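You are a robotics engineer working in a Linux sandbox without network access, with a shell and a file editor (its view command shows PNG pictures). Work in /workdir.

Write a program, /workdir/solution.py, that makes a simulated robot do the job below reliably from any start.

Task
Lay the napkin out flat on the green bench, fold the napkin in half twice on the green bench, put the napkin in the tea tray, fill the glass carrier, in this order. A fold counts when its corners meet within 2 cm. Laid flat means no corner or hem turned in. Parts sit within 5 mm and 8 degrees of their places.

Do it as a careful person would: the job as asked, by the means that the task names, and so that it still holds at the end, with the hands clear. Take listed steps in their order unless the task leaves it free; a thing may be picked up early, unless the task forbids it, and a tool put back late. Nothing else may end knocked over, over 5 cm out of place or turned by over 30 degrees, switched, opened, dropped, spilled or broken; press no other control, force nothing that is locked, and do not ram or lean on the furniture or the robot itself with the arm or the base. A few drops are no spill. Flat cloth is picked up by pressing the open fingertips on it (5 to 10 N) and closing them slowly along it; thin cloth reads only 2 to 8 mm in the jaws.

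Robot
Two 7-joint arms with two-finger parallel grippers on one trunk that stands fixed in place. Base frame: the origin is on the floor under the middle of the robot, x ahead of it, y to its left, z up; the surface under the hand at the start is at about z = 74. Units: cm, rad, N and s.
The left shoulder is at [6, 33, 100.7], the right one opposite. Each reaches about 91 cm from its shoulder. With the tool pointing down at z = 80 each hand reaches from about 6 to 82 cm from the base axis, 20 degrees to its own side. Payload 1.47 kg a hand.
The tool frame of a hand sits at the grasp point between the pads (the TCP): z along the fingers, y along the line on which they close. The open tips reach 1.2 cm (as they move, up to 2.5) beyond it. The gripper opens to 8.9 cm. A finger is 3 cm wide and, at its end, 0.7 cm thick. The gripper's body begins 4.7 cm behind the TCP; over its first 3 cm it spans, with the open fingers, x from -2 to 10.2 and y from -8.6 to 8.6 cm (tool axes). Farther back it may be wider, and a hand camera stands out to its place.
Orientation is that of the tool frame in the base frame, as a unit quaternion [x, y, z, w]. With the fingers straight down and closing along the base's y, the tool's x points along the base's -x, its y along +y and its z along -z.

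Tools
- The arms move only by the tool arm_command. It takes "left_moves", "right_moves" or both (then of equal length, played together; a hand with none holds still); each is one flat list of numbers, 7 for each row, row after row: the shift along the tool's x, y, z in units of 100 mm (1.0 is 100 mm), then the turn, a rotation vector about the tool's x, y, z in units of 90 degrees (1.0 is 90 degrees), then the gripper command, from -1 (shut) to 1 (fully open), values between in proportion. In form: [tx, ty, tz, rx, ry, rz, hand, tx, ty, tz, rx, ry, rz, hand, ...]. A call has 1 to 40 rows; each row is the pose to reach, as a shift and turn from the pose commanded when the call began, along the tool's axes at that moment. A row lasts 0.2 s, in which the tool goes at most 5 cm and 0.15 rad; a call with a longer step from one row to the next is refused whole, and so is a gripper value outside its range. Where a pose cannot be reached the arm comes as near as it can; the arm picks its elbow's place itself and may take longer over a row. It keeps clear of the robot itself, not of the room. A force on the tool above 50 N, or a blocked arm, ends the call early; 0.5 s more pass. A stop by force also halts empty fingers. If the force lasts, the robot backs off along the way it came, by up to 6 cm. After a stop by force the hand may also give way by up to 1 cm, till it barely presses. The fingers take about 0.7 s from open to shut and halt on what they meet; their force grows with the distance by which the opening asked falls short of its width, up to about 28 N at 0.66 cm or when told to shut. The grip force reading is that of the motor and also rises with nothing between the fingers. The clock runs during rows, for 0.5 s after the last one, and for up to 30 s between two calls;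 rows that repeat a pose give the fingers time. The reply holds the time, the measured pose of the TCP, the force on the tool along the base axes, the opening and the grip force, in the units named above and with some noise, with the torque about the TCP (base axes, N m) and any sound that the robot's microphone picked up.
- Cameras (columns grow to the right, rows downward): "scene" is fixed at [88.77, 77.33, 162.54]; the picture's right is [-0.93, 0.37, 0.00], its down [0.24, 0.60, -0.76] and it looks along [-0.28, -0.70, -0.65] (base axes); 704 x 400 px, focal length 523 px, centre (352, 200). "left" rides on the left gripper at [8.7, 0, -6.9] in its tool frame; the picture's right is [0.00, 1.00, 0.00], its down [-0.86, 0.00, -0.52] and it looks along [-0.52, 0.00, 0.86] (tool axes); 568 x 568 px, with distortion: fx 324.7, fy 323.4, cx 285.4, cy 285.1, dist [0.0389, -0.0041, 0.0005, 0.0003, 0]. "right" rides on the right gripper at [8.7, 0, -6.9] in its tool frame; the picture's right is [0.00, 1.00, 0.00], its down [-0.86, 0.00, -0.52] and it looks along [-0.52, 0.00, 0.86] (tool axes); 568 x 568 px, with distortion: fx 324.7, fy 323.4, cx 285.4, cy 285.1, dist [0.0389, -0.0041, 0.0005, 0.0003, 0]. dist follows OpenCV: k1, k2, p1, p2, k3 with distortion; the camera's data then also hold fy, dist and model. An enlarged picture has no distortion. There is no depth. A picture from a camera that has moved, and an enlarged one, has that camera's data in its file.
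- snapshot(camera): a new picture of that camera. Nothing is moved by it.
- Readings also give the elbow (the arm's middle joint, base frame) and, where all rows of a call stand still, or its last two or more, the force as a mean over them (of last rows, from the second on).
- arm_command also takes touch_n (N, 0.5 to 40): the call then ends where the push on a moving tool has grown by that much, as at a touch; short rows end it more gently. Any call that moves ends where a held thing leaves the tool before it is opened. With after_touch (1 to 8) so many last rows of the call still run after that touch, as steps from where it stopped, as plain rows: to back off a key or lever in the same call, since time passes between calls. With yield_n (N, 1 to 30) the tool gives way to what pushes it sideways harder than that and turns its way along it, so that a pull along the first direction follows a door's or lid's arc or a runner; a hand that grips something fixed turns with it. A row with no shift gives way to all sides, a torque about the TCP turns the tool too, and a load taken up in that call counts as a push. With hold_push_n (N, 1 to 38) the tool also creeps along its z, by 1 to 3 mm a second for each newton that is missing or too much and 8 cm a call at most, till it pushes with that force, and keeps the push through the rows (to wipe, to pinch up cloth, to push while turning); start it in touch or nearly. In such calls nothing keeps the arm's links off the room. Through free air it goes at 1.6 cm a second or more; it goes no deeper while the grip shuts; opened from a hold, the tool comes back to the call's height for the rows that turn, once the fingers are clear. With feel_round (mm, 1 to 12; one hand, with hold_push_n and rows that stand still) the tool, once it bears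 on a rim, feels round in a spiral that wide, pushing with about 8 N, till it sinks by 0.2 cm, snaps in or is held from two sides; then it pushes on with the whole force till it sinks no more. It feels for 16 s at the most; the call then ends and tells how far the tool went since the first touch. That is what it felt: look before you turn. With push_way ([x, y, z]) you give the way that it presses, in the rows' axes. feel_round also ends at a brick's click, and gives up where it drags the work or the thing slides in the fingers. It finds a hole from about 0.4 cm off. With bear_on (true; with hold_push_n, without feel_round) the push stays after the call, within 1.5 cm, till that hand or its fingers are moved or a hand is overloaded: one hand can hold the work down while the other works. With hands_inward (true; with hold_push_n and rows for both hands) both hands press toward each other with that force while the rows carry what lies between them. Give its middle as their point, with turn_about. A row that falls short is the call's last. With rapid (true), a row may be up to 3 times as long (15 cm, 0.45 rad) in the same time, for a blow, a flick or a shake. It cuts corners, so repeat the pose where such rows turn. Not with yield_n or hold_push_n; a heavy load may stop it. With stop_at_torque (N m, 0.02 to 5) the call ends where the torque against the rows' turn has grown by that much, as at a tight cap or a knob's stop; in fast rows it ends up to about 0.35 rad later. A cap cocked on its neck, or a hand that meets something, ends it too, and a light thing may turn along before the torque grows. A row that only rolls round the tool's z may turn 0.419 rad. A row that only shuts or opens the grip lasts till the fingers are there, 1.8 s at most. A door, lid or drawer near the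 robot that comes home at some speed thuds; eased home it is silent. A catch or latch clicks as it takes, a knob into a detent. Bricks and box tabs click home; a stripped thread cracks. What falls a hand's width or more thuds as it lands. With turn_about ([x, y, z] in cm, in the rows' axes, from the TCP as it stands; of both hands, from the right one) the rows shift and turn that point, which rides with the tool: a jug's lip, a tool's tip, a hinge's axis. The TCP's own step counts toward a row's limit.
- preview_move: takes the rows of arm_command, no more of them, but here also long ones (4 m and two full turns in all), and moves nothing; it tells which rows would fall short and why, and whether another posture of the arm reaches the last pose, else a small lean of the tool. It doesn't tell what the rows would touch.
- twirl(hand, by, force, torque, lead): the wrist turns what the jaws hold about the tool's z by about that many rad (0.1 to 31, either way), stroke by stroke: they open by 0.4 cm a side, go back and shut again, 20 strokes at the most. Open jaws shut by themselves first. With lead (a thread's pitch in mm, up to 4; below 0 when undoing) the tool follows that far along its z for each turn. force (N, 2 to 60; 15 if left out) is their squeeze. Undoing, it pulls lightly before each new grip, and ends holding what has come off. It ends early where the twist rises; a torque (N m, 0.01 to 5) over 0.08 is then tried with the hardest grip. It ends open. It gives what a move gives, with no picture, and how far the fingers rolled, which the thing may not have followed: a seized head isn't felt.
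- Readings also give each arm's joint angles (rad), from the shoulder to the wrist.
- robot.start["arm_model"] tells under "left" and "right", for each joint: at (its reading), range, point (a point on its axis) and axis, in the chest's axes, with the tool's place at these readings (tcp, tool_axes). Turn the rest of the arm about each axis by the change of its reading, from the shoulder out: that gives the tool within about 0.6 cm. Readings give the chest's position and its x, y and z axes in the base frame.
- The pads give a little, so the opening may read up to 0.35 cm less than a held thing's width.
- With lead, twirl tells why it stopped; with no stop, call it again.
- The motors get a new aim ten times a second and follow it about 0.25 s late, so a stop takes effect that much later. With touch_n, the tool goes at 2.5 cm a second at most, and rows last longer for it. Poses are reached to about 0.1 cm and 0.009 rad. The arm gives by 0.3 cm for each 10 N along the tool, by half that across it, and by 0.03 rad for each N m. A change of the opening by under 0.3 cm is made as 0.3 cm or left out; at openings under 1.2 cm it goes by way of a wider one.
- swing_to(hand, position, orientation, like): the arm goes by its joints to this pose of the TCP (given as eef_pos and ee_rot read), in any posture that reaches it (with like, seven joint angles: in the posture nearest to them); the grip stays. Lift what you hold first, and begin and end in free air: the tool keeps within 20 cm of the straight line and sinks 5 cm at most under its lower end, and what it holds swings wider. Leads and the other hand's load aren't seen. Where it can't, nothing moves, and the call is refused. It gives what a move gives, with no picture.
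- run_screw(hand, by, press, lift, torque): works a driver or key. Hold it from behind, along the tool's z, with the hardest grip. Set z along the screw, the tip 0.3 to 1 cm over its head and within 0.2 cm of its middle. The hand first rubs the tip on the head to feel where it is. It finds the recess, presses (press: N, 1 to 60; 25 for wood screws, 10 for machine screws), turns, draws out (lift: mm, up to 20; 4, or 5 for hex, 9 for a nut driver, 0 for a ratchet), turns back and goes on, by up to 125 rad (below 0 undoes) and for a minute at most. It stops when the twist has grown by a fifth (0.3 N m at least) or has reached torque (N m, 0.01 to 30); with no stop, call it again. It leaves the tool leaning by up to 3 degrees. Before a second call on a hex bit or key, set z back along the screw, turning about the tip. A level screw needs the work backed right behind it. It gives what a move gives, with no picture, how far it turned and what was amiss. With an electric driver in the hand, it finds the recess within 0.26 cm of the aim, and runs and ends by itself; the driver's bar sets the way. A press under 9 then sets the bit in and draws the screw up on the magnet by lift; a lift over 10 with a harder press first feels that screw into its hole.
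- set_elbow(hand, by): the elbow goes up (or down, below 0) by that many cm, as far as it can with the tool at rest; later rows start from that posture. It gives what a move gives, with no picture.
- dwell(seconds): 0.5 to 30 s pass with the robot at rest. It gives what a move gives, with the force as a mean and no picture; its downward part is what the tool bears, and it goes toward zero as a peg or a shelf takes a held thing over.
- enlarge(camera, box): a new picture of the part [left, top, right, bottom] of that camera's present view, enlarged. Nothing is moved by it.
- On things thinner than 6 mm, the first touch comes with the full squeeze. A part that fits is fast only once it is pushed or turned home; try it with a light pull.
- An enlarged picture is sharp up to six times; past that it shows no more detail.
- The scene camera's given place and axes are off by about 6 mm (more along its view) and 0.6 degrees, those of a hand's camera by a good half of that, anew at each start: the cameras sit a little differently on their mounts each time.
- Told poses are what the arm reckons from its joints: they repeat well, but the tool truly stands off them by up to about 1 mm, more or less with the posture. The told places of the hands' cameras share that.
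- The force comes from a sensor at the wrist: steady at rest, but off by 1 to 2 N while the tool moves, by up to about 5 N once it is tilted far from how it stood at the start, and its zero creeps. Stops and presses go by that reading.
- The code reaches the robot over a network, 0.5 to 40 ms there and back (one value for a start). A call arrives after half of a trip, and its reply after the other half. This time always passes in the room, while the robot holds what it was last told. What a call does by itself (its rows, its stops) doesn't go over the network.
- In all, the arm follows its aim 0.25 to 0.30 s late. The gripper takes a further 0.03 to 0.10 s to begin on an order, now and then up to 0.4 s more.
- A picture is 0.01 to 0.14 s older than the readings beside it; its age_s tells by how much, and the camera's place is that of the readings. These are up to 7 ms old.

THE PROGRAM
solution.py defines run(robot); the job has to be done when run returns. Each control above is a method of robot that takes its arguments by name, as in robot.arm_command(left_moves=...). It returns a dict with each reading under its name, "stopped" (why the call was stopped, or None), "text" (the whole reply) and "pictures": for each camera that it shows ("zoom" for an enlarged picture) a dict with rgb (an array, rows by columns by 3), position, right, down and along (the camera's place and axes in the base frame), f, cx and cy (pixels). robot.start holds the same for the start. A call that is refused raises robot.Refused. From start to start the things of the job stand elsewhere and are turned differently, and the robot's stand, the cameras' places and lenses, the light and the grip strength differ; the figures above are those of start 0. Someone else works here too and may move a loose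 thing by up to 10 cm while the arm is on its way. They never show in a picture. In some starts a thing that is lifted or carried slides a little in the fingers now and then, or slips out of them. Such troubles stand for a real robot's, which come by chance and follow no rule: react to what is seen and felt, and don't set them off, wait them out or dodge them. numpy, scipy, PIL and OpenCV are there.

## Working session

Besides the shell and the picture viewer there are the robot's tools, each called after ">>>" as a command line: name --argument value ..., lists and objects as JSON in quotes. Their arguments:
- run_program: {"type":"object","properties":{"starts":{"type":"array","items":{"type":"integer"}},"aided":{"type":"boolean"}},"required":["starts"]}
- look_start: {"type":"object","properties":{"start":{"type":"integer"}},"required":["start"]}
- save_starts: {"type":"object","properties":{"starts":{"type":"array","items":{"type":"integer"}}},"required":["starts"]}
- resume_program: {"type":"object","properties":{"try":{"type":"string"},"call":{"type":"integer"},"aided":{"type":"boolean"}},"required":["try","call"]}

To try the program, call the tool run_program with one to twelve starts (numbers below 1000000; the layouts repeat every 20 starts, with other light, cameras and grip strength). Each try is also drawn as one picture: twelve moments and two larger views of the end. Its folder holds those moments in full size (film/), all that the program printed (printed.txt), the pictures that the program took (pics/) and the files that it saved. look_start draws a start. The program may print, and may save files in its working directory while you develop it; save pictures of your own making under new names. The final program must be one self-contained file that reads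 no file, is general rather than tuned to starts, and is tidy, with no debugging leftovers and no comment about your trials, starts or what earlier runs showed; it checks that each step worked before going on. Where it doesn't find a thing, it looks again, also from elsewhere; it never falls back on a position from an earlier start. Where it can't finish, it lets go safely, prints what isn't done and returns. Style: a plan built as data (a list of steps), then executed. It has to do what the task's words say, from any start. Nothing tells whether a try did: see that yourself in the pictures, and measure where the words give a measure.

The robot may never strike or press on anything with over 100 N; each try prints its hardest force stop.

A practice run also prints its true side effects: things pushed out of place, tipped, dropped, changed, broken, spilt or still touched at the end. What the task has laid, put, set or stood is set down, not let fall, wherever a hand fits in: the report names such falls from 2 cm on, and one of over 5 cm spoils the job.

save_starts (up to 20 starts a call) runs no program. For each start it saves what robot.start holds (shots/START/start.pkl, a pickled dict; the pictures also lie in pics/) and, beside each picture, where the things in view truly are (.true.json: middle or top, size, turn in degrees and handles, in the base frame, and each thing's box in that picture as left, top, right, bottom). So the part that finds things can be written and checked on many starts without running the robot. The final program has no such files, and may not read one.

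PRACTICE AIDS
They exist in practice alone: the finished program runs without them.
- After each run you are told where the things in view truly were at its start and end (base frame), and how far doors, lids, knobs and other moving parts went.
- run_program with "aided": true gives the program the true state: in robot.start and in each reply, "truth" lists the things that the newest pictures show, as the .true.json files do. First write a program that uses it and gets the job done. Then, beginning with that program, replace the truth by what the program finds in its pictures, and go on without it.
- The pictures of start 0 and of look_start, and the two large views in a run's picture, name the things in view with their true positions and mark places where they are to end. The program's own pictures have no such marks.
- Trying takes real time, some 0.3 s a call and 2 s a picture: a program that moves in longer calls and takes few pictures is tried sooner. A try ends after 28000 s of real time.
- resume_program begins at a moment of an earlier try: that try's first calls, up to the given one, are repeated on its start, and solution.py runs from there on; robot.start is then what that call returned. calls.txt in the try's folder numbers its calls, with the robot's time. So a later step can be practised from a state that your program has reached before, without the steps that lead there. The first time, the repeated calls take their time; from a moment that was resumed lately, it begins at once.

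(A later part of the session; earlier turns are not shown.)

```bash
cd /workdir; cat parts/p6_bench.py parts/p3_cloth.py
```

```text
# ---------------------------------------------------------------- what stands where
class Bench:
    """Finds the things on the bench and remembers where they were last seen."""

    def __init__(self, arms):
        self.arms = arms
        self.napkin = self.tray = self.carrier = None
        self.glasses = []           # those that stand on the bench
        self.filled = set()         # the rings of the carrier that hold one
        self.front = 0.0            # x of the bench's front edge
        self.strays = []            # where the last view seemed to show a thing out of place
        self.known = False          # whether all this is up to date

    def posts(self, without=None):
        """Everything that a hand must keep clear of, as upright cylinders."""
        posts = [(*glass, GLASS_RADIUS, GLASS_RIM) for glass in self.glasses if glass is not without]
        posts += [(*ring, FLOOR_RADIUS, RING_HEIGHT + WIRE) for ring in ring_places(self.carrier)]
        posts += [(*ring_places(self.carrier)[ring], GLASS_RADIUS, GLASS_RIM + SEAT) for ring in self.filled]
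        posts.append((*self.carrier[:2], 1.5, HANDLE_TOP - 0.3))
        corners = square(self.tray[:2], self.tray[2], TRAY_HALF - 0.4)
        for a, b in zip(corners, np.roll(corners, 1, 0)):
            posts += [(*point, 0.55, TRAY_RIM) for point in np.linspace(a, b, 26)[1:-1]]
        return np.array(posts)

    def surface(self, xy):
        """The height of what lies under a place."""
        return TRAY_FLOOR if square_distance(xy, self.tray[:2], self.tray[2], TRAY_HALF) < 0 else BENCH

    def view_pose(self, hand, centre, height, yaw):
        """The pose, if any, that has the camera this high over a place and the fingers beside it."""
        for tilt in (16, 22, 10, 4):
            pose = Pose(0, 0, 0, yaw, *(-tilt * unit(yaw)))
            eye = at_height(centre + 0.01 * height * (tilt - 16) * unit(yaw), BENCH + height)
            pose = Pose(*(eye - pose.axes @ CAMERA), yaw, *pose.lean)
            if within_reach(hand, pose):
                return pose
        return None

    def view(self, hand, centre, height, yaws):
        """Look down on a place, from the first of the yaws that the arm reaches, else from nearer."""
        arms, other = self.arms, HANDS[hand == "left"]
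        if not arms.holds(other) and norm(arms.pose(other).xy - centre) < 28:
            arms.park(other)
        for back, yaw in itertools.product(range(0, 30, 3), yaws):
            pose = self.view_pose(hand, centre - back * unit(bearing(hand, centre)), height, yaw)
            if pose is None or arms.holds(other) and gap_between({hand: pose, other: arms.pose(other)}) < 6:
                continue
            if arms.travel({hand: pose.but(grip=0.0) if arms.holds(hand) else pose}):
                return arms.look(hand)
        raise Failure("no view of the bench could be reached")

    def handy_yaws(self, hand, yaws=(90, 180, 270)):
        return sorted(yaws, key=lambda yaw: abs(yaw - self.arms.pose(hand).yaw))

    def survey(self):
        """Find everything from several sides, and from that the errors of the hands' cameras."""
        scene = View(self.arms.robot.start["pictures"]["scene"])
        middle = np.array([50.0, -15.0])
        cloth = Cloth(Map(scene, middle, 45, BENCH + 2, cell=0.25))
        self.napkin = cloth.centre if cloth.found else middle
        tray, carrier = find_tray(scene, middle, 70), find_carrier(scene, middle, 45)
        tray = self.napkin - (0, 30) if tray is None else tray[:2]
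        carrier = self.napkin + (0, 30) if carrier is None else carrier[:2]
        trace("scene", self.napkin, tray, carrier)  # DBG
        self.arms.aside["right"] = tray[1] - 4
        beside = np.array([(self.front_in(scene, self.napkin) + carrier[0]) / 2, carrier[1]])
        tour = [("left", beside, 36, 45), ("left", carrier, 24, 150), ("left", beside, 36, 260)]
        turns = self.handy_yaws("right", (70, 270))
        tour += [("right", tray, 42, turns[0]), ("right", (tray + self.napkin) / 2, 30, 180),
                 ("right", self.napkin + (0, 6), 45, turns[1])]
        search = [("left", np.array([x, y]), 45, 180) for x, y in ((33, 15), (33, 0), (58, 20), (58, 0))]
        search += [("right", np.array([x, y]), 45, 180) for x, y in ((45, -55), (58, -35), (45, -15))]
        views = []
        for count, (hand, centre, height, yaw) in enumerate(tour + search, 1):
            views.append((hand, self.view(hand, centre, height, [yaw, 180])))
            if count >= len(tour) and self.take_stock(views):
                self.known = True
                return
        raise Failure("the tray, the carrier or the glasses were not found")

    def take_stock(self, views):
        """Calibrate the cameras on these views and note what they show. True if nothing is missing."""
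        trays, carriers = ([find(view, view.place[:2], 35) for _, view in views] for find in (find_tray, find_carrier))
        trays, carriers = borne_out(trays), borne_out(carriers)
        if trays is None or carriers is None:
            return False
        self.arms.mounts = calibrate([(hand, view, landmarks(view, tray, carrier))
                                      for (hand, view), tray, carrier in zip(views, trays, carriers)])
        views = [View(view.picture, self.arms.mounts[hand]) for hand, view in views]
        trays, carriers = ([pose for view, rough in zip(views, roughs) if rough is not None
                            and (pose := find(view, rough[:2], 25)) is not None]
                           for find, roughs in ((find_tray, trays), (find_carrier, carriers)))
        if not trays or not carriers:
            return False
        self.tray = trays[0]
        self.note_carrier(carriers[0])
        seen = np.reshape([glass for view in views for glass in find_glasses(view, view.place[:2], 35)
                           if norm(glass - ring_places(self.carrier)).min() > 4.5], (-1, 2))
        self.glasses = []
        for glass in seen:
            same = seen[norm(seen - glass) < 1]
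            if len(same) > 1 and all(norm(glass - known) > 4 for known in self.glasses):
                self.glasses.append(same.mean(0))
        self.front = min(self.front_in(view, view.place[:2]) for view in views)
        trace("stock", self.arms.mounts, "rms %.3f" % calibrate.rms, self.tray, self.carrier, self.glasses, self.front)  # DBG
        return len(self.glasses) + len(self.filled) >= 4

    def front_in(self, view, near):
        """The least x at which a view shows the green bench."""
        chart = Map(view, near, 40, cell=0.5)
        green = ndimage.binary_opening(bare_bench(chart), iterations=2)
        return chart.grid[largest_patch(green, green)][:, 0].min(initial=near[0])

    def note_carrier(self, pose):
        """Note the carrier's pose, with its rings numbered as before. Returns whether it has stayed put."""
        old = pose if self.carrier is None else self.carrier
        self.carrier = np.array([*pose[:2], old[2] + wrap(pose[2] - old[2], 90)])
        return norm(ring_places(self.carrier) - ring_places(old)).max() < 2

    def shows_stray(self, view):
        """Follow the tray in a view. Returns whether it seems to show a glass or the carrier in a new place."""
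        near = view.place[:2]
        tray, carrier = find_tray(view, near), find_carrier(view, near, 35)
        if tray is not None and norm(tray[:2] - self.tray[:2]) > 0.6:
            trace("   tray now", tray, self.tray)  # DBG
            self.tray = tray
        known, before = np.vstack([*self.glasses, ring_places(self.carrier)]), self.strays
        # Seen aslant, the foot of a glass can pass for its mouth.
        self.strays = [glass for glass in find_glasses(view, near, 35)
                       if 1.5 + 0.2 * norm(glass - near) < norm(glass - known).min() < 12]
        if carrier is not None and 1.5 < norm(carrier[:2] - self.carrier[:2]) < 15:
            self.strays.append(carrier[:2])
        if self.strays: trace("   strays", self.strays, near)  # DBG
        if any(norm(place - other) < 1.5 for place in self.strays for other in before):
            raise Moved("a glass or the carrier has been moved")
        return bool(self.strays)

    def see_napkin(self, hand="right", whole=True, height=45.0, z=BENCH + 0.2):
        """The napkin as seen from above, whole if it can be."""
        best = None
        for attempt, shift in enumerate([(0, 0), (0, 0), (8, 0), (-8, 0), (0, -20), (0, 20)]):
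            order = np.roll(self.handy_yaws(hand), -attempt)
            view = self.view(hand, self.napkin + shift, height + 3 * min(attempt, 2), order)
            if self.shows_stray(view) and attempt == 0:
                continue
            cloth = Cloth(Map(view, view.place[:2], 40, z, cell=0.2))
            if cloth.found:
                self.napkin = (cloth.outline.min(0) + cloth.outline.max(0)) / 2
                cloth = Cloth(Map(view, self.napkin, 28, z), self.front + 1.5)
                trace_cloth(cloth)  # DBG
                if cloth.found and (cloth.whole or not whole):
                    return cloth
                if cloth.found and best is not None:
                    return max(best, cloth, key=lambda seen: seen.area)
                best = cloth if cloth.found else None
        raise Failure("the napkin was not found")

    def see_both_ways(self, height=42.0, z=BENCH + 0.2):
        """The napkin from above with the hand turned two opposite ways, so that the camera's errors cancel."""
        views = [self.view("right", self.napkin, height, [yaw]) for yaw in self.handy_yaws("right", (90, 270))]
        cloths = [Cloth(Map(view, self.napkin, 26, z), self.front + 1.5) for view in views]
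        if not all(cloth.found for cloth in cloths):
            raise Failure("the napkin is no longer where it lay")
        for cloth in cloths: trace_cloth(cloth, "both")  # DBG
        return cloths

    def free_spot(self):
        """The centre and turn at which the flat napkin has most room and is well in reach."""
        posts = self.posts()
        nearest = max(32.0, self.front + 3.0) + NAPKIN / 2
        margins = posts[:, 2] + 0.8 * (posts[:, 3] > TRAY_RIM)

        def merit(spot):
            room = (square_distance(posts[:, :2], spot[:2], spot[2], NAPKIN / 2) - margins).min()
            return min(room, 2 + 0.2 * (room - 2)) - 0.1 * (spot[0] - nearest) - 0.04 * abs(spot[2])

        spots = itertools.product(nearest + np.arange(0, 4, 1.5),
                                  np.arange(self.tray[1] + 24, self.tray[1] + 48, 0.25), range(-10, 11, 2))
        spot = max(map(np.array, spots), key=merit)
        return spot[:2], spot[2]


# ---------------------------------------------------------------- the napkin in a picture
@dataclass(eq=False)
class Tip:
    """A place on the napkin's outline where a hand could pinch it."""
    xy: np.ndarray
    hems: tuple             # headings of the outline from there, the anticlockwise one first
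    cramped: tuple = (0, 0)  # for each hem, how far the outline strays from it where a pinch would be
    match: float = 0.0      # how well the checks there fit a corner of the napkin
    stripes: tuple = (0, 0)  # for each hem of that corner, 1 if it carries a stripe
    missing: float = None   # at a spread napkin's corner, how far the cloth stays short of it

    @property
    def is_corner(self):
        return self.match > 0.78

    @property
    def doubt(self):
        """0 for a clean corner of the napkin, more for one that is rumpled or turned in."""
        return min(4.0, 15 * max(0.0, 0.93 - self.match)) + 2 * max(0.0, (self.missing or 0.0) - 0.5)

    @property
    def opening(self):
        return (self.hems[1] - self.hems[0]) % 360

    @property
    def outward(self):
        return self.hems[0] + self.opening / 2 + 180


@dataclass
class Weave:
    """Tells where the points of a spread layer of the napkin lie."""
    fit: RBFInterpolator
    middle: np.ndarray
    rows: tuple             # how many stripes there are each way
    crossings: int          # how many of their crossings were found

    def at(self, points):
        """The places of points, given in cm along the stripes from the middle, ahead and to the left."""
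        return self.fit(self.middle + np.reshape(points, (-1, 2))).reshape(np.shape(points))


class Cloth:
    """The napkin as one map shows it: its mask, outline and tips."""

    def __init__(self, chart, front=0.0):
        self.chart = chart
        warm = (chart.blur(chart.pale, 0.08) > 0.065) & (chart.blur(chart.red - chart.blue, 0.08) > 0.04)
        red = chart.blur(chart.red, 0.15)
        dots = (red > 0.34) & (red - chart.blur(red, 1.0) > 0.08) & (chart.light > -1.2) & chart.seen
        mask = warm & (chart.light > -1.1) & chart.seen & (chart.grid[..., 0] > front)
        mask = ndimage.binary_opening(mask & (chart.distance(dots) < 4.0), iterations=2)
        self.mask = largest_patch(mask, dots)
        self.area = self.mask.sum() * chart.cell ** 2
        self.found = self.area > 25 and dots[self.mask].mean() > 0.02
        if self.found:
            self.centre = chart.grid[self.mask].mean(0)
            self.outline = chart.outline(self.mask)
            fingers = (chart.light < -0.9) & (chart.blur(chart.blue - chart.red, 0.2) < 0.25)
            hidden = np.pad(~chart.seen[1:-1, 1:-1], 1, constant_values=True)
            hidden |= ndimage.binary_opening(fingers & ~self.mask, iterations=round(0.6 / chart.cell))
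            self.whole = chart.distance(hidden)[self.mask].min() > 0.4

    def tips(self):
        """The pointed places of the outline."""
        line = self.outline
        ahead, behind = np.roll(line, -16, 0) - line, np.roll(line, 16, 0) - line
        angle = (heading(behind) - heading(ahead)) % 360
        sharpest = angle == ndimage.minimum_filter1d(angle, 21, mode="wrap")
        return [self.tip(index) for index in np.flatnonzero(sharpest & (angle < 140))]

    def edges(self):
        """Places all along the outline."""
        return [self.plain_tip(index) for index in range(0, len(self.outline), 30)]

    def corners(self):
        """Where the hems of a spread-out napkin meet or would meet, anticlockwise from near left."""
        line, tips, corners = self.outline, self.tips(), []
        box = cv2.boxPoints(cv2.minAreaRect(line.astype(np.float32)))
        for way in sorted(heading(box - box.mean(0)), key=lambda way: (way - 90) % 360):
            index = (line @ unit(way)).argmax()
            arms = [line[(index + side * np.arange(45, 125)) % len(line)] for side in (1, -1)]
            ways = np.array([arm[40:].mean(0) - arm[:40].mean(0) for arm in arms])
            point = crossing(arms[0].mean(0), ways[0], arms[1].mean(0), ways[1])
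            tip = min(tips, key=lambda tip: norm(tip.xy - point) - 2 * tip.match, default=None)
            missing = max(0.0, (point - line[index]) @ unit(way))
            if tip is None or (not tip.is_corner and missing > 1.0) or norm(tip.xy - point) > 3:
                tip = self.plain_tip(norm(line - point).argmin())
            if tip.match < 0.85 and missing < 1.6:
                tip = replace(tip, xy=point, cramped=(0, 0))
            hems = tip.hems if tip.match > 0.9 else tuple(heading(ways))
            corners.append(replace(tip, hems=hems, missing=missing))
        return corners

    @cached_property
    def weave(self):
        """The checks of the top layer, followed outward from the middle; None if they are not regular."""
        red = self.chart.blur(self.chart.red, 0.3)
        peaks = self.mask & (red == ndimage.maximum_filter(red, round(2.2 / self.chart.cell))) & (red > 0.3)
        dots = cKDTree(self.chart.grid[peaks])
        if dots.n < 16:
            return None
        steps = CHECK * np.mgrid[-6:7, -6:7].reshape(2, -1).T
        places = dots.data[dots.query(self.centre)[1]] + steps @ unit(self.frame(0)[1] + np.array([0, 90]))
        for ring in (1, 2, 3, 4, 5, 6, 6, 6):
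            gap, index = dots.query(places)
            near = (gap < 1.1) & (np.abs(steps).max(1) < (ring + 0.5) * CHECK)
            if near.sum() < 7:
                return None
            fit = RBFInterpolator(steps[near], dots.data[index[near]], smoothing=5)
            places = fit(steps)
        low, high = steps[near].min(0), steps[near].max(0)
        middles = square((low + high) / 2, 0, (CHECK - STRIPE) / 2)     # one of two opposite hems is striped
        return Weave(fit, middles[norm(fit(middles) - self.centre).argmin()],
                     tuple(np.rint((high - low) / CHECK + 1)), near.sum())

    def frame(self, way):
        """The middle, the turn (near to way) and the two sizes of the napkin, taken as a rectangle."""
        turn = way + wrap(cv2.minAreaRect(self.outline.astype(np.float32))[2] - way, 90)
        axes = unit(turn + np.array([0, 90]))
        low, high = np.percentile(self.outline @ axes.T, (9, 91), axis=0)
        return (low + high) / 2 @ axes, turn, high - low

    def middle_of_side(self, way):
        """The middle of that side of the napkin which faces a way."""
        middle, turn, size = self.frame(way)
        axes = unit(turn + np.array([0, 90]))
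        local = (self.outline - middle) @ axes.T
        ends = local[np.abs(local[:, 0] - size[0] / 2 + 4.5) < 2, 1]
        aside = (np.median(ends[ends > 0]) + np.median(ends[ends < 0])) / 2
        return middle + (np.median(local[(local[:, 0] > 0) & (np.abs(local[:, 1] - aside) < 4), 0]), aside) @ axes

    def stray(self):
        """How far corners and hems lie from where the weave of a spread-out napkin puts them."""
        weave = self.weave if self.area > 0.95 * NAPKIN ** 2 else None
        if weave is None or weave.rows != (10, 10) or weave.crossings < 95:
            return np.inf
        corners = square(0, 0, NAPKIN / 2)
        stray = cKDTree(self.outline).query(weave.at(np.linspace(corners, np.roll(corners, 1, 0), 30)))[0]
        trace("   weave", weave.crossings, "area", self.area / NAPKIN ** 2, "corners", stray[0], "hems", stray[3:-3].max(0))  # DBG
        return stray.max()

    def plain_tip(self, index):
        """The tip at an outline point, with the ways that the outline takes from there."""
        line = self.outline
        arms = [line[(index + way * np.arange(4, 64)) % len(line)] - line[index] for way in (1, -1)]
        hems = [heading(arm[20:40].mean(0) - arm[:15].mean(0)) for arm in arms]
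        return Tip(line[index], tuple(hems), tuple(np.abs(arm @ unit(hem + 90)).mean()
                                                    for arm, hem in zip(arms, hems)))

    def tip(self, index):
        """Fit the checks beside an outline point to each kind of corner that the napkin has."""
        line = self.outline
        arms = [line[(index + way * np.arange(4, 24)) % len(line)] for way in (1, -1)]
        ways = np.array([arm[10:].mean(0) - arm[:10].mean(0) for arm in arms])
        ways /= norm(ways)[:, None]
        tip = self.plain_tip(index)
        if not 45 < (heading(ways[1]) - heading(ways[0])) % 360 < 130:
            return tip
        point = crossing(arms[0].mean(0), ways[0], arms[1].mean(0), ways[1])
        if norm(point - tip.xy) < 0.6:
            tip.xy = point
        steps = np.arange(0.2, 3.9, 0.2)
        u, v = (axis.ravel() for axis in np.meshgrid(steps, steps))
        u, v = u[u + v < 6.0], v[u + v < 6.0]
        sides = [np.array([scale * unit(heading(way) + turn) for scale in (0.78, 0.9, 1.0, 1.08)
                           for turn in (-8, 0, 8)]) for way in ways]
        points = (tip.xy + u[:, None] * sides[0][:, None, None]
                  + v[:, None] * sides[1][None, :, None]).reshape(-1, len(u), 2)
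        tone = np.interp(self.chart.sample(self.chart.red, points), (0.15, 0.31, 0.6), (0, 1, 2))
        tone -= tone.mean(1, keepdims=True)
        for first, second in itertools.product((0, 1), repeat=2):
            pattern = stripe_share(u, first) + stripe_share(v, second)
            pattern -= pattern.mean()
            match = (tone @ pattern / (norm(tone) * norm(pattern) + 1e-9)).max()
            if match > tip.match:
                tip.match, tip.stripes = match, (second, first)
        return tip


def stripe_share(distance, hem_is_striped):
    """1 on a stripe and 0 between stripes, at a distance from a hem."""
    middle = STRIPE / 2 if hem_is_striped else CHECK - STRIPE / 2
    return np.clip((STRIPE / 2 - np.abs(wrap(distance - middle, CHECK))) / 0.3 + 0.5, 0, 1)
```

```bash
cd /workdir; cat parts/p1_geometry.py parts/p2_view.py dev/dbg.py dev/short.py dev/build.py dev/r0.py dev/r4lib.py dev/r9.py
```

```text
"""Lay a napkin flat, fold it twice, put it in the tea tray and fill the glass carrier.

Lengths are in cm and angles in degrees, all in the robot's base frame.
"""
import itertools
import math
from dataclasses import dataclass, replace
from functools import cached_property

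import cv2
import numpy as np
from scipy import ndimage, optimize
from scipy.interpolate import RBFInterpolator
from scipy.spatial import cKDTree
from scipy.spatial.transform import Rotation

# ---------------------------------------------------------------- sizes
BENCH = 74.0                        # height of the bench top
NAPKIN = 33.5                       # side of the napkin
CHECK, STRIPE = 3.35, 0.92          # period of its checks, width of a stripe
TRAY_HALF, TRAY_BASE, TRAY_ROUND = 12.4, 12.0, 1.8      # half widths, corner radius
TRAY_RIM, TRAY_FLOOR = BENCH + 2.2, BENCH + 0.4
GLASS_RADIUS, GLASS_RIM = 2.7, BENCH + 8.0
RING_RADIUS, RING_OFFSET, RING_HEIGHT = 2.76, 5.2, BENCH + 4.55
WIRE, FLOOR_RADIUS, HANDLE_TOP = 0.16, 3.0, BENCH + 13.3

SHOULDER = {"left": np.array([6.0, 33.0, 100.7]), "right": np.array([6.0, -33.0, 100.7])}
HANDS = tuple(SHOULDER)
SIDE = {"left": 1, "right": -1}
CLEAR = BENCH + 20.0                # a hand travels over everything at this height
OPEN = 8.9                          # widest opening of the jaws
CAMERA = np.array([8.7, 0.0, -6.9])  # place of a hand's camera in its tool frame


class Failure(Exception):
    """A step could not be done."""


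class Moved(Failure):
    """Something is no longer where it was last seen."""


# ---------------------------------------------------------------- geometry
def unit(angle):
    """Unit vector(s) in the plane of the bench."""
    return np.stack([np.cos(np.radians(angle)), np.sin(np.radians(angle))], -1)


def heading(vector):
    return np.degrees(np.arctan2(vector[..., 1], vector[..., 0]))


def norm(vector):
    return np.linalg.norm(vector, axis=-1)


def wrap(angle, period=360.0):
    return (angle + period / 2) % period - period / 2


def turned(vector, angle):
    return norm(vector) * unit(heading(vector) + angle)


def between(start, goal, share):
    return start + share * (goal - start)


def at_height(xy, z):
    xy = np.asarray(xy, float)
    return np.concatenate([xy, np.broadcast_to(z, xy.shape[:-1])[..., None]], -1)


def crossing(point_a, way_a, point_b, way_b):
    """Where two lines in the plane meet."""
    return point_a + way_a * np.linalg.solve(np.array([way_a, -way_b]).T, point_b - point_a)[0]


def square(centre, turn, half):
    """Corners of a square: near left, near right, far right, far left at turn 0."""
    return centre + half * math.sqrt(2) * unit(turn + np.array([135.0, 225.0, 315.0, 45.0]))


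def square_distance(xy, centre, turn, half):
    """Signed distance of points from a square's outline, below 0 inside."""
    local = np.abs((xy - centre) @ unit(turn + np.array([0.0, 90.0])).T) - half
    return norm(np.maximum(local, 0)) + np.minimum(local.max(-1), 0)


# ---------------------------------------------------------------- pictures
class View:
    """A picture and its camera; mount is the camera's error (shift in cm, turn in degrees)."""

    def __init__(self, picture, mount=np.zeros(6)):
        self.picture = picture
        told = np.array([picture["right"], picture["down"], picture["along"]], float)
        self.place = np.array(picture["position"], float) + mount[:3] @ told
        self.axes = Rotation.from_rotvec(mount[3:], degrees=True).as_matrix() @ told

    def pixels(self, points):
        """Where points of the room show in the picture (column, row)."""
        picture = self.picture
        local = (points - self.place) @ self.axes.T
        depth = np.maximum(local[..., 2], 0.1)
        x, y = local[..., 0] / depth, local[..., 1] / depth
        if picture.get("dist") is not None:
            k1, k2, p1, p2, k3 = picture["dist"]
            r2 = np.minimum(x * x + y * y, 3.0)
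            gain = 1 + r2 * (k1 + r2 * (k2 + r2 * k3))
            x, y = (x * gain + 2 * p1 * x * y + p2 * (r2 + 2 * x * x),
                    y * gain + p1 * (r2 + 2 * y * y) + 2 * p2 * x * y)
        return np.stack([x * picture["f"] + picture["cx"],
                         y * picture.get("fy", picture["f"]) + picture["cy"]], -1)


class Map:
    """A view redrawn as seen from straight above, true to scale at one height."""

    def __init__(self, view, centre, half, z=BENCH, cell=0.1):
        self.view, self.z, self.cell = view, z, cell
        self.origin = np.asarray(centre, float) - half
        steps = np.arange(0, 2 * half, cell)
        self.grid = self.origin + np.stack(np.meshgrid(steps, steps), -1)
        pixels = view.pixels(at_height(self.grid, z)).astype(np.float32)
        rgb = view.picture["rgb"].astype(np.float32)
        self.seen = ((pixels > 1) & (pixels < np.array(rgb.shape[1::-1]) - 2)).all(-1)
        rgb = cv2.remap(cv2.GaussianBlur(rgb, (0, 0), 0.6), pixels[..., 0], pixels[..., 1],
                        cv2.INTER_LINEAR, borderMode=cv2.BORDER_REPLICATE)
        self.rgb = rgb  # DBG
        logs = np.log(rgb + 4)
        red, blue = logs[..., 0] - logs[..., 1], logs[..., 2] - logs[..., 1]
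        green = self.seen & (0.65 * red + 0.35 * blue < -0.04) & (blue < 0.12) & (rgb[..., 1] > 50)
        if green.mean() < 0.01:
            green = np.ones_like(green)
        # Colours are taken relative to the bench, which cancels the light and the colour cast.
        self.red, self.blue = red - np.median(red[green]), blue - np.median(blue[green])
        self.pale = 0.65 * self.red + 0.35 * self.blue      # the same in sun and in shade
        self.light = logs[..., 1] - np.median(logs[..., 1][green])

    def sample(self, image, xy):
        index = np.moveaxis((np.asarray(xy) - self.origin) / self.cell, -1, 0)[::-1]
        return ndimage.map_coordinates(image, index, np.float32, order=1, mode="nearest")

    def lifted(self, xy, z):
        """Where points at height z show in this map, and by what factor they are enlarged."""
        eye = self.view.place
        scale = (eye[2] - self.z) / (eye[2] - z)
        return eye[:2] + (xy - eye[:2]) * scale, scale

    def blur(self, image, size):
        return cv2.GaussianBlur(image.astype(np.float32), (0, 0), size / self.cell)

    def distance(self, mask):
        """Distance of every cell from the mask."""
        return cv2.distanceTransform((~mask).astype(np.uint8), cv2.DIST_L2, 5) * self.cell

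    def outline(self, mask):
        """The outer edge of a mask, anticlockwise, with a point every millimetre."""
        contours, _ = cv2.findContours(mask.astype(np.uint8), cv2.RETR_EXTERNAL,
                                       cv2.CHAIN_APPROX_NONE)
        contour = max(contours, key=cv2.contourArea)
        if cv2.contourArea(contour, oriented=True) < 0:
            contour = contour[::-1]
        points = ndimage.gaussian_filter1d(contour[:, 0] * self.cell, 1.2, axis=0, mode="wrap")
        points = np.vstack([points, points[:1]]) + self.origin
        length = np.r_[0, np.cumsum(norm(np.diff(points, axis=0)))]
        even = np.arange(0, length[-1], 0.1)
        return np.stack([np.interp(even, length, column) for column in points.T], -1)


def largest_patch(mask, weight):
    """The connected part of the mask that holds the most weight, with its holes filled."""
    labels, count = ndimage.label(mask)
    if count == 0:
        return mask
    sums = ndimage.sum(weight, labels, np.arange(1, count + 1))
    return ndimage.binary_fill_holes(labels == 1 + np.argmax(sums))


import time as _time, pickle as _pickle
np.set_printoptions(precision=2,suppress=True,linewidth=220)
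_T0=_time.time(); DBG={'n':0,'robot':None,'truth':None,'t':0,'call':0}
def trace(*a):
    import re
    line=' '.join(['%.0f'%DBG['t']]+[str(v) for v in a])
    line=re.sub(r'np.float\d+\(([^)]*)\)',r'\1',line).replace('array(','').replace('])',']').replace("'",'')
    line=re.sub(r'(\d\.\d\d)\d+',r'\1',re.sub(r' +',' ',line)).replace('[ ','[').replace(' ,',',').replace(' ]',']')
    with open('log.txt','a') as f: print(line,file=f)
def truth(name='napkin'):
    return [t for t in DBG['truth'] or [] if t['name']==name]
def own():
    t=truth(); return np.array(t[0]['own_corners']) if t else None
def trace_move(arms,goal):
    r=arms.reading; DBG['t']=r['time_s']
    odd=[l[:200] for l in r['text'].split('\n') if 'short' in l or 'sound' in l]
    with open('moves.txt','a') as f:
        print(DBG['call'],'%.1f'%r['time_s'],'real %.0f'%(_time.time()-_T0),*[f"{h[0]} {arms.pose(h).numbers[:6].round(1)} w{arms.width(h)} F{r[h+'_wrist_force']} J{np.degrees(r[h+'_joint angles']).round().astype(int)}" for h in goal],r['stopped'] or '',*odd,file=f)
    if odd or r['stopped'] and not ('as was asked' in r['stopped'] and min(g.z for g in goal.values())>100): trace('   !!',(r['stopped'] or '')[:90],*odd,*[g.numbers for g in goal.values()])
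def trace_truth(tag):
    t=truth()
    if t: trace(tag,'call',DBG['call'],'truth',t[0]['own_corners'],t[0]['lies_open'],t[0]['top_z'])
def save(im,tag):
    DBG['n']+=1; cv2.putText(im,'%d %s t%.0f c%d'%(DBG['n'],tag,DBG['t'],DBG['call']),(4,im.shape[0]-6),0,0.5,(255,255,255),1,cv2.LINE_AA); cv2.imwrite('d%02d_%s.jpg'%(DBG['n'],tag),im)
def trace_cloth(c,tag='top',extra=()):
    save(draw_cloth(c,truth=own(),extra=extra),tag)
    if tag=='top': trace_truth('   seen area %.0f whole %s'%(c.area,c.found and c.whole))
class Spy:
    def __init__(s,robot): s._r=robot; s.Refused=robot.Refused; s.start=robot.start; DBG['truth']=robot.start.get('truth'); DBG['t']=robot.start.get('time_s',0)
    def __getattr__(s,k):
        def call(**kw):
            DBG['call']+=1
            o=getattr(s._r,k)(**kw)
            if o.get('truth'):
                names={t['name'] for t in o['truth']}
                for t in o['truth']:
                    old=[u for u in DBG.setdefault('seen',[]) if u['name']==t['name']]
                    if t['name']!='napkin' and 'centre' in t and not any(norm(np.subtract(u['centre'],t['centre']))<0.7 for u in old):
                        if len(old)>=(4 if 'glass' == t['name'][-5:] else 1) and t['centre'][2]<81: trace('   MOVED',t['name'],t['centre'],t.get('tilt'),'call',DBG['call'])
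                        DBG['seen'].append(t)
                DBG['truth']=o['truth']+[t for t in DBG['truth'] or [] if t['name'] not in names]
            return o
        return call
def trace_gaps(tag):
    C=own()
    if C is None: return
    D=norm(C[:,None]-C)
    trace(tag,'call',DBG['call'],C.tolist(),truth()[0]['lies_open'],truth()[0]['top_z'],'pairs',np.sort(D[np.triu_indices(4,1)])[[0,1,5]])
def trace_fold(tag,c,way):
    trace_gaps(tag); trace('   frame',*c.frame(way),'area %.3f'%(c.area/NAPKIN**2),'mid',[t['centre'] for t in truth()])
    save(draw_cloth(Cloth(Map(c.chart.view,c.centre,20 if tag=='fold1' else 14,c.chart.z,cell=0.08 if tag=='fold1' else 0.056)),tips=[],truth=own()),tag)
def dump_views(tag,cloths,way):
    DBG['v']=DBG.get('v',0)+1
    _pickle.dump(dict(tag=tag,way=way,t=DBG['t'],own=own(),truth=truth(),views=[({**c.chart.view.picture,'rgb':cv2.imencode('.png',c.chart.view.picture['rgb'])[1]},c.chart.view.place,c.chart.view.axes,c.centre,c.chart.z) for c in cloths]),open('views%02d_%s.pkl'%(DBG['v'],tag),'wb'))
import sys,re
run=sys.argv[1]
for s in sys.argv[2].split(','):
    out=[]
    for l in open(f'/workdir/runs/{run}_start{s}/log.txt'):
        t=l.split()[0]; w=l.split()
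        if ' seen area' in l: out.append('['+(l.split(']] ')[-1].split()[0] if ']]' in l else '?')+']')
        elif ' holds ' in l: out.append('h%.0f/%s/%s'%(float(w[2]),w[3].split('.')[0],w[4][0]))
        elif 'lifted' in l: out.append(l.split('lifted ')[1].strip().replace(' ','').replace('0.','.')[1:-1])
        elif 'taut' in l: out.append('t%.0f'%float(w[2]))
        elif ' kite ' in l: out.append('K')
        elif w[1] in('fold1','fold2','tray') and 'pairs' in l: out.append(w[1].upper()+l.split('pairs')[1].strip())
        elif ' weave ' in l: out.append('W%.1f'%max(map(float,re.findall(r'\d+\.\d*',l.split('corners')[1]))))
        elif '!!' in l and 'changed by as much' not in l: out.append('!!('+l.split('!!')[1].strip()[:70]+')')
        elif 'DONE lay' in l or 'FAIL' in l or 'refused' in l or 'no route' in l: out.append('<'+l.strip()[:70]+'>')
    print(s+':',' '.join(out))
import sys,glob,re
# build.py final | build.py dev [extra.py]
src=''.join(open(f).read() for f in sorted(glob.glob('/workdir/parts/p*.py')))
if sys.argv[1]=='final':
    src='\n'.join(l for l in src.split('\n') if not l.endswith('# DBG')).rstrip()+'\n'
else:
    src+=open('/workdir/dev/draw.py').read()+open('/workdir/dev/dbg.py').read()+''.join(open(f).read() for f in sys.argv[2:])
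compile(src,'s','exec'); open('/workdir/solution.py','w').write(src); print(len(src.split('\n')),'lines')
EXP=dict(tries=40,until=1e9,flings=2,open1=4.8,open2=6.0,push2=9,inset=0.0)
def restore(robot):
    robot=Spy(robot); arms=Arms(robot); b=Bench(arms)
    arms.mounts={'left':np.array([0.17,0.21,-0.49,-0.06,-0.07,0.22]),'right':np.array([0.2,-0.3,-0.11,-0.1,0.18,-0.28])}
    b.tray=np.array([42.1,-54.26,0.86]); b.carrier=np.array([51.46,2.64,35.8]); b.glasses=[np.array(g) for g in [[26.14,-1.52],[36.89,0.21],[37.8,7.61],[29.52,10.1]]]; b.front=19.7
    b.napkin=np.array([41.6,-24.3]); arms.aside['right']=-58
    return arms,b
def shot(arms,hand,tag):
    im=np.ascontiguousarray(arms.look(hand).picture['rgb'][100:500,84:484,::-1]); save(im,'s_'+tag); trace(tag,arms.width(hand),arms.force(hand),own())
import os
def ticket():
    for i in range(999):
        try: os.close(os.open('/tmp/ticket_%d'%i,os.O_CREAT|os.O_EXCL)); return i
        except FileExistsError: pass
def note(arms,h,tag): trace(tag,arms.width(h),arms.force(h)[2],round(arms.pose(h).z,2),own().tolist())
def peek(arms,h,tag):
    im=np.ascontiguousarray(arms.look(h).picture['rgb'][230:430,184:384,::-1]); save(cv2.resize(im,(400,400),interpolation=cv2.INTER_CUBIC),'s_'+tag); note(arms,h,tag)
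def gather(arms,holds,push,mid):
    arms.move({h:k.pose.raised(1.4) for h,k in holds.items()},{**{h:k.pose.raised(0.25) for h,k in holds.items()},'step':0.5})
    d={h:arms.pose(h) for h in holds}; arms.move({**d,'rows':3},{**{h:p.but(grip=mid) for h,p in d.items()},'rows':5},hold_push_n=push); trace('gathered',[arms.width(h) for h in holds],own().tolist())
    d={h:arms.pose(h).raised(0.5) for h in holds}; arms.move(d,{h:p.but(grip=0.0) for h,p in d.items()}); trace('shut',[arms.width(h) for h in holds],own().tolist())
def scene_shot(arms,tag,at):
    im=arms.robot.snapshot(camera='scene')['pictures']['scene']; v=View(im); c=v.pixels(at).astype(int)
    save(cv2.resize(np.ascontiguousarray(im['rgb'][max(0,c[1]-60):c[1]+60,c[0]-60:c[0]+60,::-1]),(400,400),interpolation=cv2.INTER_CUBIC),tag)
def lay_over(arms,holds,way,surface):
    u=unit(way); P={h:arms.pose(h) for h in holds}
    op={h:p.but(grip=3.0).over(0.35,surface).tip_at(p.tip[:2]) for h,p in P.items()}
    pl={h:k.pose.grip/2 for h,k in holds.items()}
    up={h:p.but(xy=p.xy+0.5*u,z=p.z+0.6*pl[h]) for h,p in op.items()}
    fw={h:p.but(xy=p.xy+(1.5+0.6*pl[h])*u,z=p.z+0.45*pl[h]) for h,p in op.items()}
    dn={h:p.but(xy=p.xy+(1.5+0.7*pl[h])*u,z=p.z+0.1) for h,p in op.items()}
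    arms.move({**op,'rows':3},{**up,'step':1.0},{**fw,'step':1.0},{**dn,'step':0.7}); trace('pressed',[arms.force(h) for h in holds],own().tolist())
    arms.move({h:p.raised(6) for h,p in dn.items()})
def iron2(arms,h,op,surface,push,start=0.0,way=None):
    d=arms.pose(h)
    o=(0,0) if way is None else unit(way)
    steps=[{h:d.but(grip=g,xy=d.xy+np.array(o)*(g-start)/2,z=d.z+tip_length(g)-tip_length(start)),'rows':2} for g in np.linspace(start,op,5)[1:]]
    arms.move({h:d,'rows':2},*steps,{**steps[-1],'rows':2},hold_push_n=push); trace_gaps('ironed %s'%arms.force(h))
def gather2(arms,holds,push,mid):
    arms.move({h:k.pose.raised(1.4) for h,k in holds.items()},{**{h:k.pose.raised(0.25) for h,k in holds.items()},'step':0.5})
    d={h:arms.pose(h) for h in holds}; arms.move({**d,'rows':3},{**{h:holds[h].with_jaws(p,mid) for h,p in d.items()},'rows':7},hold_push_n=push); trace('gathered',[arms.width(h) for h in holds],own().tolist())
    d={h:arms.pose(h).raised(0.5) for h in holds}; arms.move(d,{h:p.but(grip=0.0) for h,p in d.items()}); trace('shut',[arms.width(h) for h in holds],own().tolist())
def run(robot):
    arms,b=restore(robot); F=Folder(arms,b); f=F.fingers; k=ticket(); h='right'
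    yaw,op,push,off,sweep=((180,8.9,10,(1.5,-2.5),-9),(180,8.9,7,(2.5,-3.5),-9))[k%2]; trace('VARIANT',yaw,op,push,off,sweep)
    mid=np.array([40.66,-27.7])+off; 
    pose=Pose(0,0,0,yaw,0,0,op).over(0).tip_at(mid); holds={h:Hold(pose,way=270)}
    f.approach(holds); gather2(arms,holds,push,2.0); mid=arms.pose(h).tip[:2]
    at=lambda xy,height:{h:tips_pose(h,xy,height,yaw,0.0)}
    goal=b.tray[:2]+off; u=np.array([0,np.sign(sweep)]); end=goal-4.0*u
    arms.move(at(mid-2*u,4),at(mid-4*u,9),step=2.0); trace_gaps('up'); shot(arms,h,'up'); scene_shot(arms,'up',at_height(mid,80))
    arms.move(at(end-abs(sweep)*u,9),step=3.0); arms.move(at(end-0.5*abs(sweep)*u,5),at(end,1.2),step=1.0); trace_gaps('landed'); shot(arms,h,'landed')
    arms.move({h:arms.pose(h).over(0.7,TRAY_FLOOR)},step=0.5); iron2(arms,h,op,TRAY_FLOOR,6,0.0,90*np.sign(sweep))
    arms.move({h:arms.pose(h).raised(5)},step=2.0); b.napkin=b.tray[:2]
    trace_fold("tray", b.see_napkin(height=30, z=BENCH + 1.0), 270)
```

```bash
cd /workdir; cp -r parts parts_v10; for s in 97 81 100 84 95; do echo == $s; grep -E "EXP|fold1|sides|gathered|shut|hung way|landed|fold2" runs/053_start$s/log.txt | cut -c1-210 | head -12; done; cat dev/mm.py
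```

```text
== 97
17 EXP {tries: 9, until: 560, shift1: 0.0, shift2: 0.0, hem2: 0.8, push2: 10, aside3: 2.5, skew: 0.6}
131 hung way 180 call 81 [[56.3, -30.4, 76.4], [58.1, -28.6, 76.7], [58.2, 3.4, 76.5], [57.5, 3.4, 76.5]] 0.11 93.4 pairs [0.7 2.56 33.85]
137 landed call 82 [[49.9, -30.5, 74.1], [49.9, -30.0, 74.2], [50.1, 3.6, 74.2], [49.8, 3.6, 74.1]] 0.49 76.0 pairs [0.32 0.51 34.1]
147 fold1 call 90 [[49.9, -30.5, 74.1], [49.9, -30.0, 74.2], [50.2, 3.5, 74.2], [49.8, 3.5, 74.1]] 0.5 75.5 pairs [0.41 0.51 34.]
156 sides [33.67 -12.7] [50.78 -13.27] 180.11
178 gathered [1.81, 1.85] call 100 [[51.2, -26.5, 74.1], [51.3, -25.2, 74.2], [50.2, -0.3, 74.2], [49.7, -0.2, 74.1]] 0.4 77.8 pairs [0.52 1.31 26.34]
184 shut [0.33, 0.3] call 101 [[50.5, -26.6, 74.1], [50.6, -25.3, 74.2], [50.2, -0.6, 74.3], [49.7, -0.4, 74.1]] 0.39 77.9 pairs [0.57 1.31 26.21]
186 hung way 270 call 103 [[50.5, 3.8, 75.1], [50.2, 2.1, 76.9], [49.6, 4.0, 76.7], [48.8, 3.9, 76.6]] 0.06 92.9 pairs [0.81 1.85 2.49]
191 landed call 104 [[50.9, -6.5, 74.1], [51.1, -9.1, 74.1], [49.8, -7.4, 74.3], [49.2, -7.6, 74.3]] 0.22 78.4 pairs [0.63 1.44 2.61]
202 fold2 call 111 [[51.2, -6.4, 74.1], [51.4, -9.0, 74.1], [50.1, -7.4, 74.3], [49.5, -7.5, 74.2]] 0.27 75.7 pairs [0.62 1.5 2.61]
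214 gathered [5.11] call 119 [[51.5, -6.6, 74.1], [51.7, -9.2, 74.1], [50.6, -8.1, 74.3], [49.9, -7.8, 74.3]] 0.19 78.1 pairs [0.76 1.57 2.61]
216 shut [0.63] call 120 [[51.8, -6.7, 74.1], [51.7, -8.9, 74.1], [50.8, -8.5, 74.4], [50.1, -8.1, 74.3]] 0.18 78.3 pairs [0.81 1.03 2.21]
== 81
32 EXP {tries: 9, until: 560, shift1: 0.0, shift2: 0.0, hem2: 1.4, push2: 10, aside3: 2.5, skew: 0.6}
152 hung way 186 call 92 [[59.5, -31.4, 76.2], [60.8, -30.0, 76.7], [56.9, 2.4, 76.5], [56.8, 2.5, 76.3]] 0.1 93.3 pairs [0.24 1.97 34.01]
158 landed call 93 [[52.0, -32.4, 74.1], [51.9, -31.5, 74.3], [48.8, 1.5, 74.2], [48.7, 1.5, 74.1]] 0.5 76.0 pairs [0.14 0.93 34.06]
168 fold1 call 101 [[52.0, -32.4, 74.1], [51.9, -31.5, 74.3], [48.8, 1.5, 74.2], [48.7, 1.5, 74.1]] 0.51 75.6 pairs [0.14 0.93 34.06]
176 sides [34.16 -16.29] [50.9 -15.23] 185.94
186 gathered [1.8, 1.88] call 110 [[53.2, -27.9, 74.1], [52.9, -26.9, 74.3], [49.4, -2.4, 74.2], [49.2, -2.3, 74.1]] 0.39 77.7 pairs [0.24 1.06 25.91]
187 shut [0.32, 0.36] call 111 [[52.7, -27.9, 74.1], [52.4, -26.9, 74.4], [49.2, -2.8, 74.2], [49.0, -2.7, 74.1]] 0.38 78.1 pairs [0.24 1.09 25.47]
190 hung way 276 call 113 [[47.5, 1.9, 74.6], [48.1, -0.4, 76.6], [47.8, 1.9, 76.3], [47.4, 1.8, 75.8]] 0.07 92.8 pairs [0.65 1.21 3.11]
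196 landed call 114 [[48.5, -8.9, 74.1], [49.6, -11.8, 74.1], [49.0, -9.9, 74.3], [48.6, -9.8, 74.2]] 0.21 78.6 pairs [0.42 0.91 3.1]
207 fold2 call 120 [[47.6, -8.3, 74.1], [48.9, -11.0, 74.1], [46.9, -9.5, 74.3], [47.2, -9.4, 74.2]] 0.27 76.4 pairs [0.33 1.17 3.]
219 gathered [2.0] call 128 [[48.4, -8.8, 74.1], [49.6, -11.5, 74.1], [47.8, -9.7, 74.3], [48.0, -9.8, 74.2]] 0.17 78.1 pairs [0.24 1.08 2.95]
221 shut [1.04] call 129 [[48.5, -8.5, 74.1], [49.6, -11.3, 74.1], [47.7, -10.3, 74.5], [48.0, -9.5, 74.2]] 0.17 78.1 pairs [0.91 1.12 3.01]
== 100
43 EXP {tries: 9, until: 560, shift1: 0.0, shift2: 0.0, hem2: 0.8, push2: 10, aside3: 2.5, skew: 0.6}
170 hung way 182 call 90 [[58.7, -36.3, 76.4], [60.5, -35.0, 76.6], [59.0, -2.4, 76.4], [59.0, -2.6, 76.4]] 0.11 93.5 pairs [0.2 2.23 33.9]
176 landed call 91 [[51.2, -36.5, 74.2], [51.3, -35.9, 74.2], [50.3, -2.5, 74.1], [50.2, -2.8, 74.1]] 0.5 76.1 pairs [0.32 0.61 34.01]
185 fold1 call 99 [[51.2, -36.5, 74.2], [51.4, -35.9, 74.2], [50.3, -2.5, 74.1], [50.2, -2.8, 74.1]] 0.51 75.6 pairs [0.32 0.63 34.01]
193 sides [34.23 -19.45] [51.3 -19.52] 181.88
219 gathered [1.85, 1.78] call 108 [[52.4, -32.3, 74.3], [52.4, -31.5, 74.2], [50.6, -6.5, 74.1], [50.7, -6.7, 74.1]] 0.4 77.2 pairs [0.22 0.81 25.86]
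225 shut [0.32, 0.32] call 109 [[51.0, -33.0, 74.3], [51.1, -32.1, 74.2], [50.6, -7.1, 74.1], [50.5, -7.0, 74.1]] 0.39 77.5 pairs [0.14 0.91 26.01]
228 hung way 272 call 111 [[50.1, -3.7, 75.2], [49.9, -4.2, 76.6], [49.0, -2.6, 76.6], [49.0, -2.6, 76.1]] 0.07 92.2 pairs [0.5 1.5 2.09]
234 landed call 112 [[50.7, -13.2, 74.1], [50.6, -15.1, 74.1], [49.9, -13.9, 74.3], [49.8, -13.4, 74.2]] 0.22 77.9 pairs [0.52 0.93 1.9]
244 fold2 call 118 [[50.6, -12.1, 74.1], [50.6, -14.0, 74.1], [49.5, -13.0, 74.3], [49.5, -12.5, 74.2]] 0.26 76.6 pairs [0.51 1.17 1.9]
259 gathered [3.64] call 128 [[51.2, -12.6, 74.1], [51.1, -14.5, 74.1], [49.9, -13.6, 74.4], [49.9, -12.9, 74.2]] 0.18 78.6 pairs [0.73 1.34 2.]
261 shut [0.8] call 129 [[51.3, -12.5, 74.1], [51.2, -14.4, 74.1], [50.1, -13.8, 74.4], [50.0, -12.7, 74.2]] 0.17 79.0 pairs [1.12 1.29 2.08]
== 84
40 EXP {tries: 9, until: 560, shift1: 0.0, shift2: 0.0, hem2: 1.4, push2: 8, aside3: 2.5, skew: 0.6}
257 hung way 174 call 134 [[57.4, -11.3, 76.9], [56.0, -44.5, 78.3], [56.9, -44.4, 76.9], [60.2, -11.9, 77.3]] 0.1 93.5 pairs [1.67 2.89 33.26]
262 landed call 135 [[50.2, -9.7, 74.1], [45.8, -43.4, 74.1], [47.9, -43.6, 74.1], [51.2, -10.4, 74.1]] 0.5 75.8 pairs [1.22 2.11 33.99]
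272 fold1 call 143 [[50.3, -9.6, 74.1], [44.4, -43.2, 74.1], [46.7, -43.3, 74.1], [50.7, -10.2, 74.2]] 0.52 76.3 pairs [0.73 2.3 34.11]
279 sides [32.07 -24.86] [49.73 -26.46] 174.46
296 gathered [1.84, 1.8] call 153 [[50.3, -13.1, 74.1], [43.6, -41.5, 74.1], [47.7, -39.8, 74.1], [50.6, -13.7, 74.2]] 0.42 76.9 pairs [0.68 4.44 29.18]
297 shut [0.92, 0.96] call 154 [[50.2, -13.5, 74.1], [43.2, -41.4, 74.1], [47.6, -39.4, 74.1], [50.4, -14.1, 74.2]] 0.41 77.0 pairs [0.64 4.83 28.76]
299 hung way 264 call 156 [[45.2, -7.0, 74.1], [43.9, -13.3, 74.1], [49.9, -11.5, 76.2], [49.2, -9.7, 75.9]] 0.08 91.8 pairs [1.95 5.15 6.84]
304 landed call 157 [[41.9, -12.6, 74.1], [41.9, -22.7, 74.0], [49.6, -22.3, 74.1], [49.5, -21.1, 74.2]] 0.28 77.5 pairs [1.21 7.71 12.38]
315 fold2 call 163 [[42.2, -12.4, 74.1], [42.0, -22.6, 74.0], [49.7, -22.0, 74.1], [49.6, -20.7, 74.2]] 0.32 76.7 pairs [1.31 7.72 12.18]
322 EXP {tries: 9, until: 560, shift1: 0.0, shift2: 0.0, hem2: 0.8, push2: 10, aside3: 1.0, skew: 0.6}
== 95
19 EXP {tries: 9, until: 560, shift1: 0.0, shift2: 0.0, hem2: 0.8, push2: 10, aside3: 1.0, skew: 0.6}
256 hung way 180 call 137 [[58.2, 4.0, 76.9], [61.0, -29.0, 76.9], [62.5, -29.6, 76.8], [61.1, 2.9, 77.2]] 0.11 93.2 pairs [1.62 3.12 33.87]
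262 landed call 138 [[52.7, 4.3, 74.6], [52.6, -29.6, 74.5], [52.7, -30.0, 75.0], [52.6, 3.4, 74.5]] 0.5 75.9 pairs [0.65 0.91 34.3]
275 fold1 call 146 [[52.8, 4.2, 74.6], [52.6, -29.6, 74.6], [52.7, -29.9, 75.1], [52.6, 3.4, 74.5]] 0.52 75.5 pairs [0.59 0.83 34.1]
280 sides [36.81 -13.75] [54.14 -13.15] 180.62
290 gathered [1.72, 1.56] call 154 [[53.3, 0.0, 74.5], [54.0, -24.8, 74.6], [54.2, -25.0, 75.1], [53.1, -0.8, 74.6]] 0.39 78.2 pairs [0.57 0.83 25.02]
292 shut [0.99, 0.29] call 155 [[53.5, -0.4, 74.5], [53.3, -25.1, 74.6], [53.4, -25.3, 75.0], [53.3, -1.2, 74.6]] 0.38 78.4 pairs [0.46 0.83 24.91]
295 hung way 271 call 157 [[54.2, 5.0, 76.7], [51.7, 1.6, 76.7], [52.1, 1.0, 76.7], [53.1, 4.8, 77.2]] 0.07 93.0 pairs [0.72 1.22 4.52]
300 landed call 158 [[55.0, -7.9, 74.4], [51.1, -9.6, 74.0], [53.0, -9.9, 74.1], [54.0, -8.4, 74.6]] 0.22 78.7 pairs [1.14 1.87 4.27]
312 fold2 call 164 [[55.2, -7.6, 74.4], [51.2, -9.2, 74.1], [53.1, -9.6, 74.1], [54.3, -8.0, 74.5]] 0.28 75.8 pairs [0.99 1.94 4.32]
320 EXP {tries: 9, until: 560, shift1: 0.0, shift2: 0.0, hem2: 0.8, push2: 8, aside3: 1.0, skew: 0.6}
import sys,glob,cv2,numpy as np
# mm.py cols width patterns...
cols,w=int(sys.argv[1]),int(sys.argv[2]); ims=[]
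for p in sys.argv[3:]:
    part=[cv2.resize(cv2.imread(f),(w,w),interpolation=cv2.INTER_AREA) for f in sorted(glob.glob(p))]
    ims+=part+[np.zeros((w,w,3),np.uint8)]*(-len(part)%cols)
cv2.imwrite('/workdir/viz/a.jpg',np.vstack([np.hstack(ims[i:i+cols]) for i in range(0,len(ims),cols)]))
```

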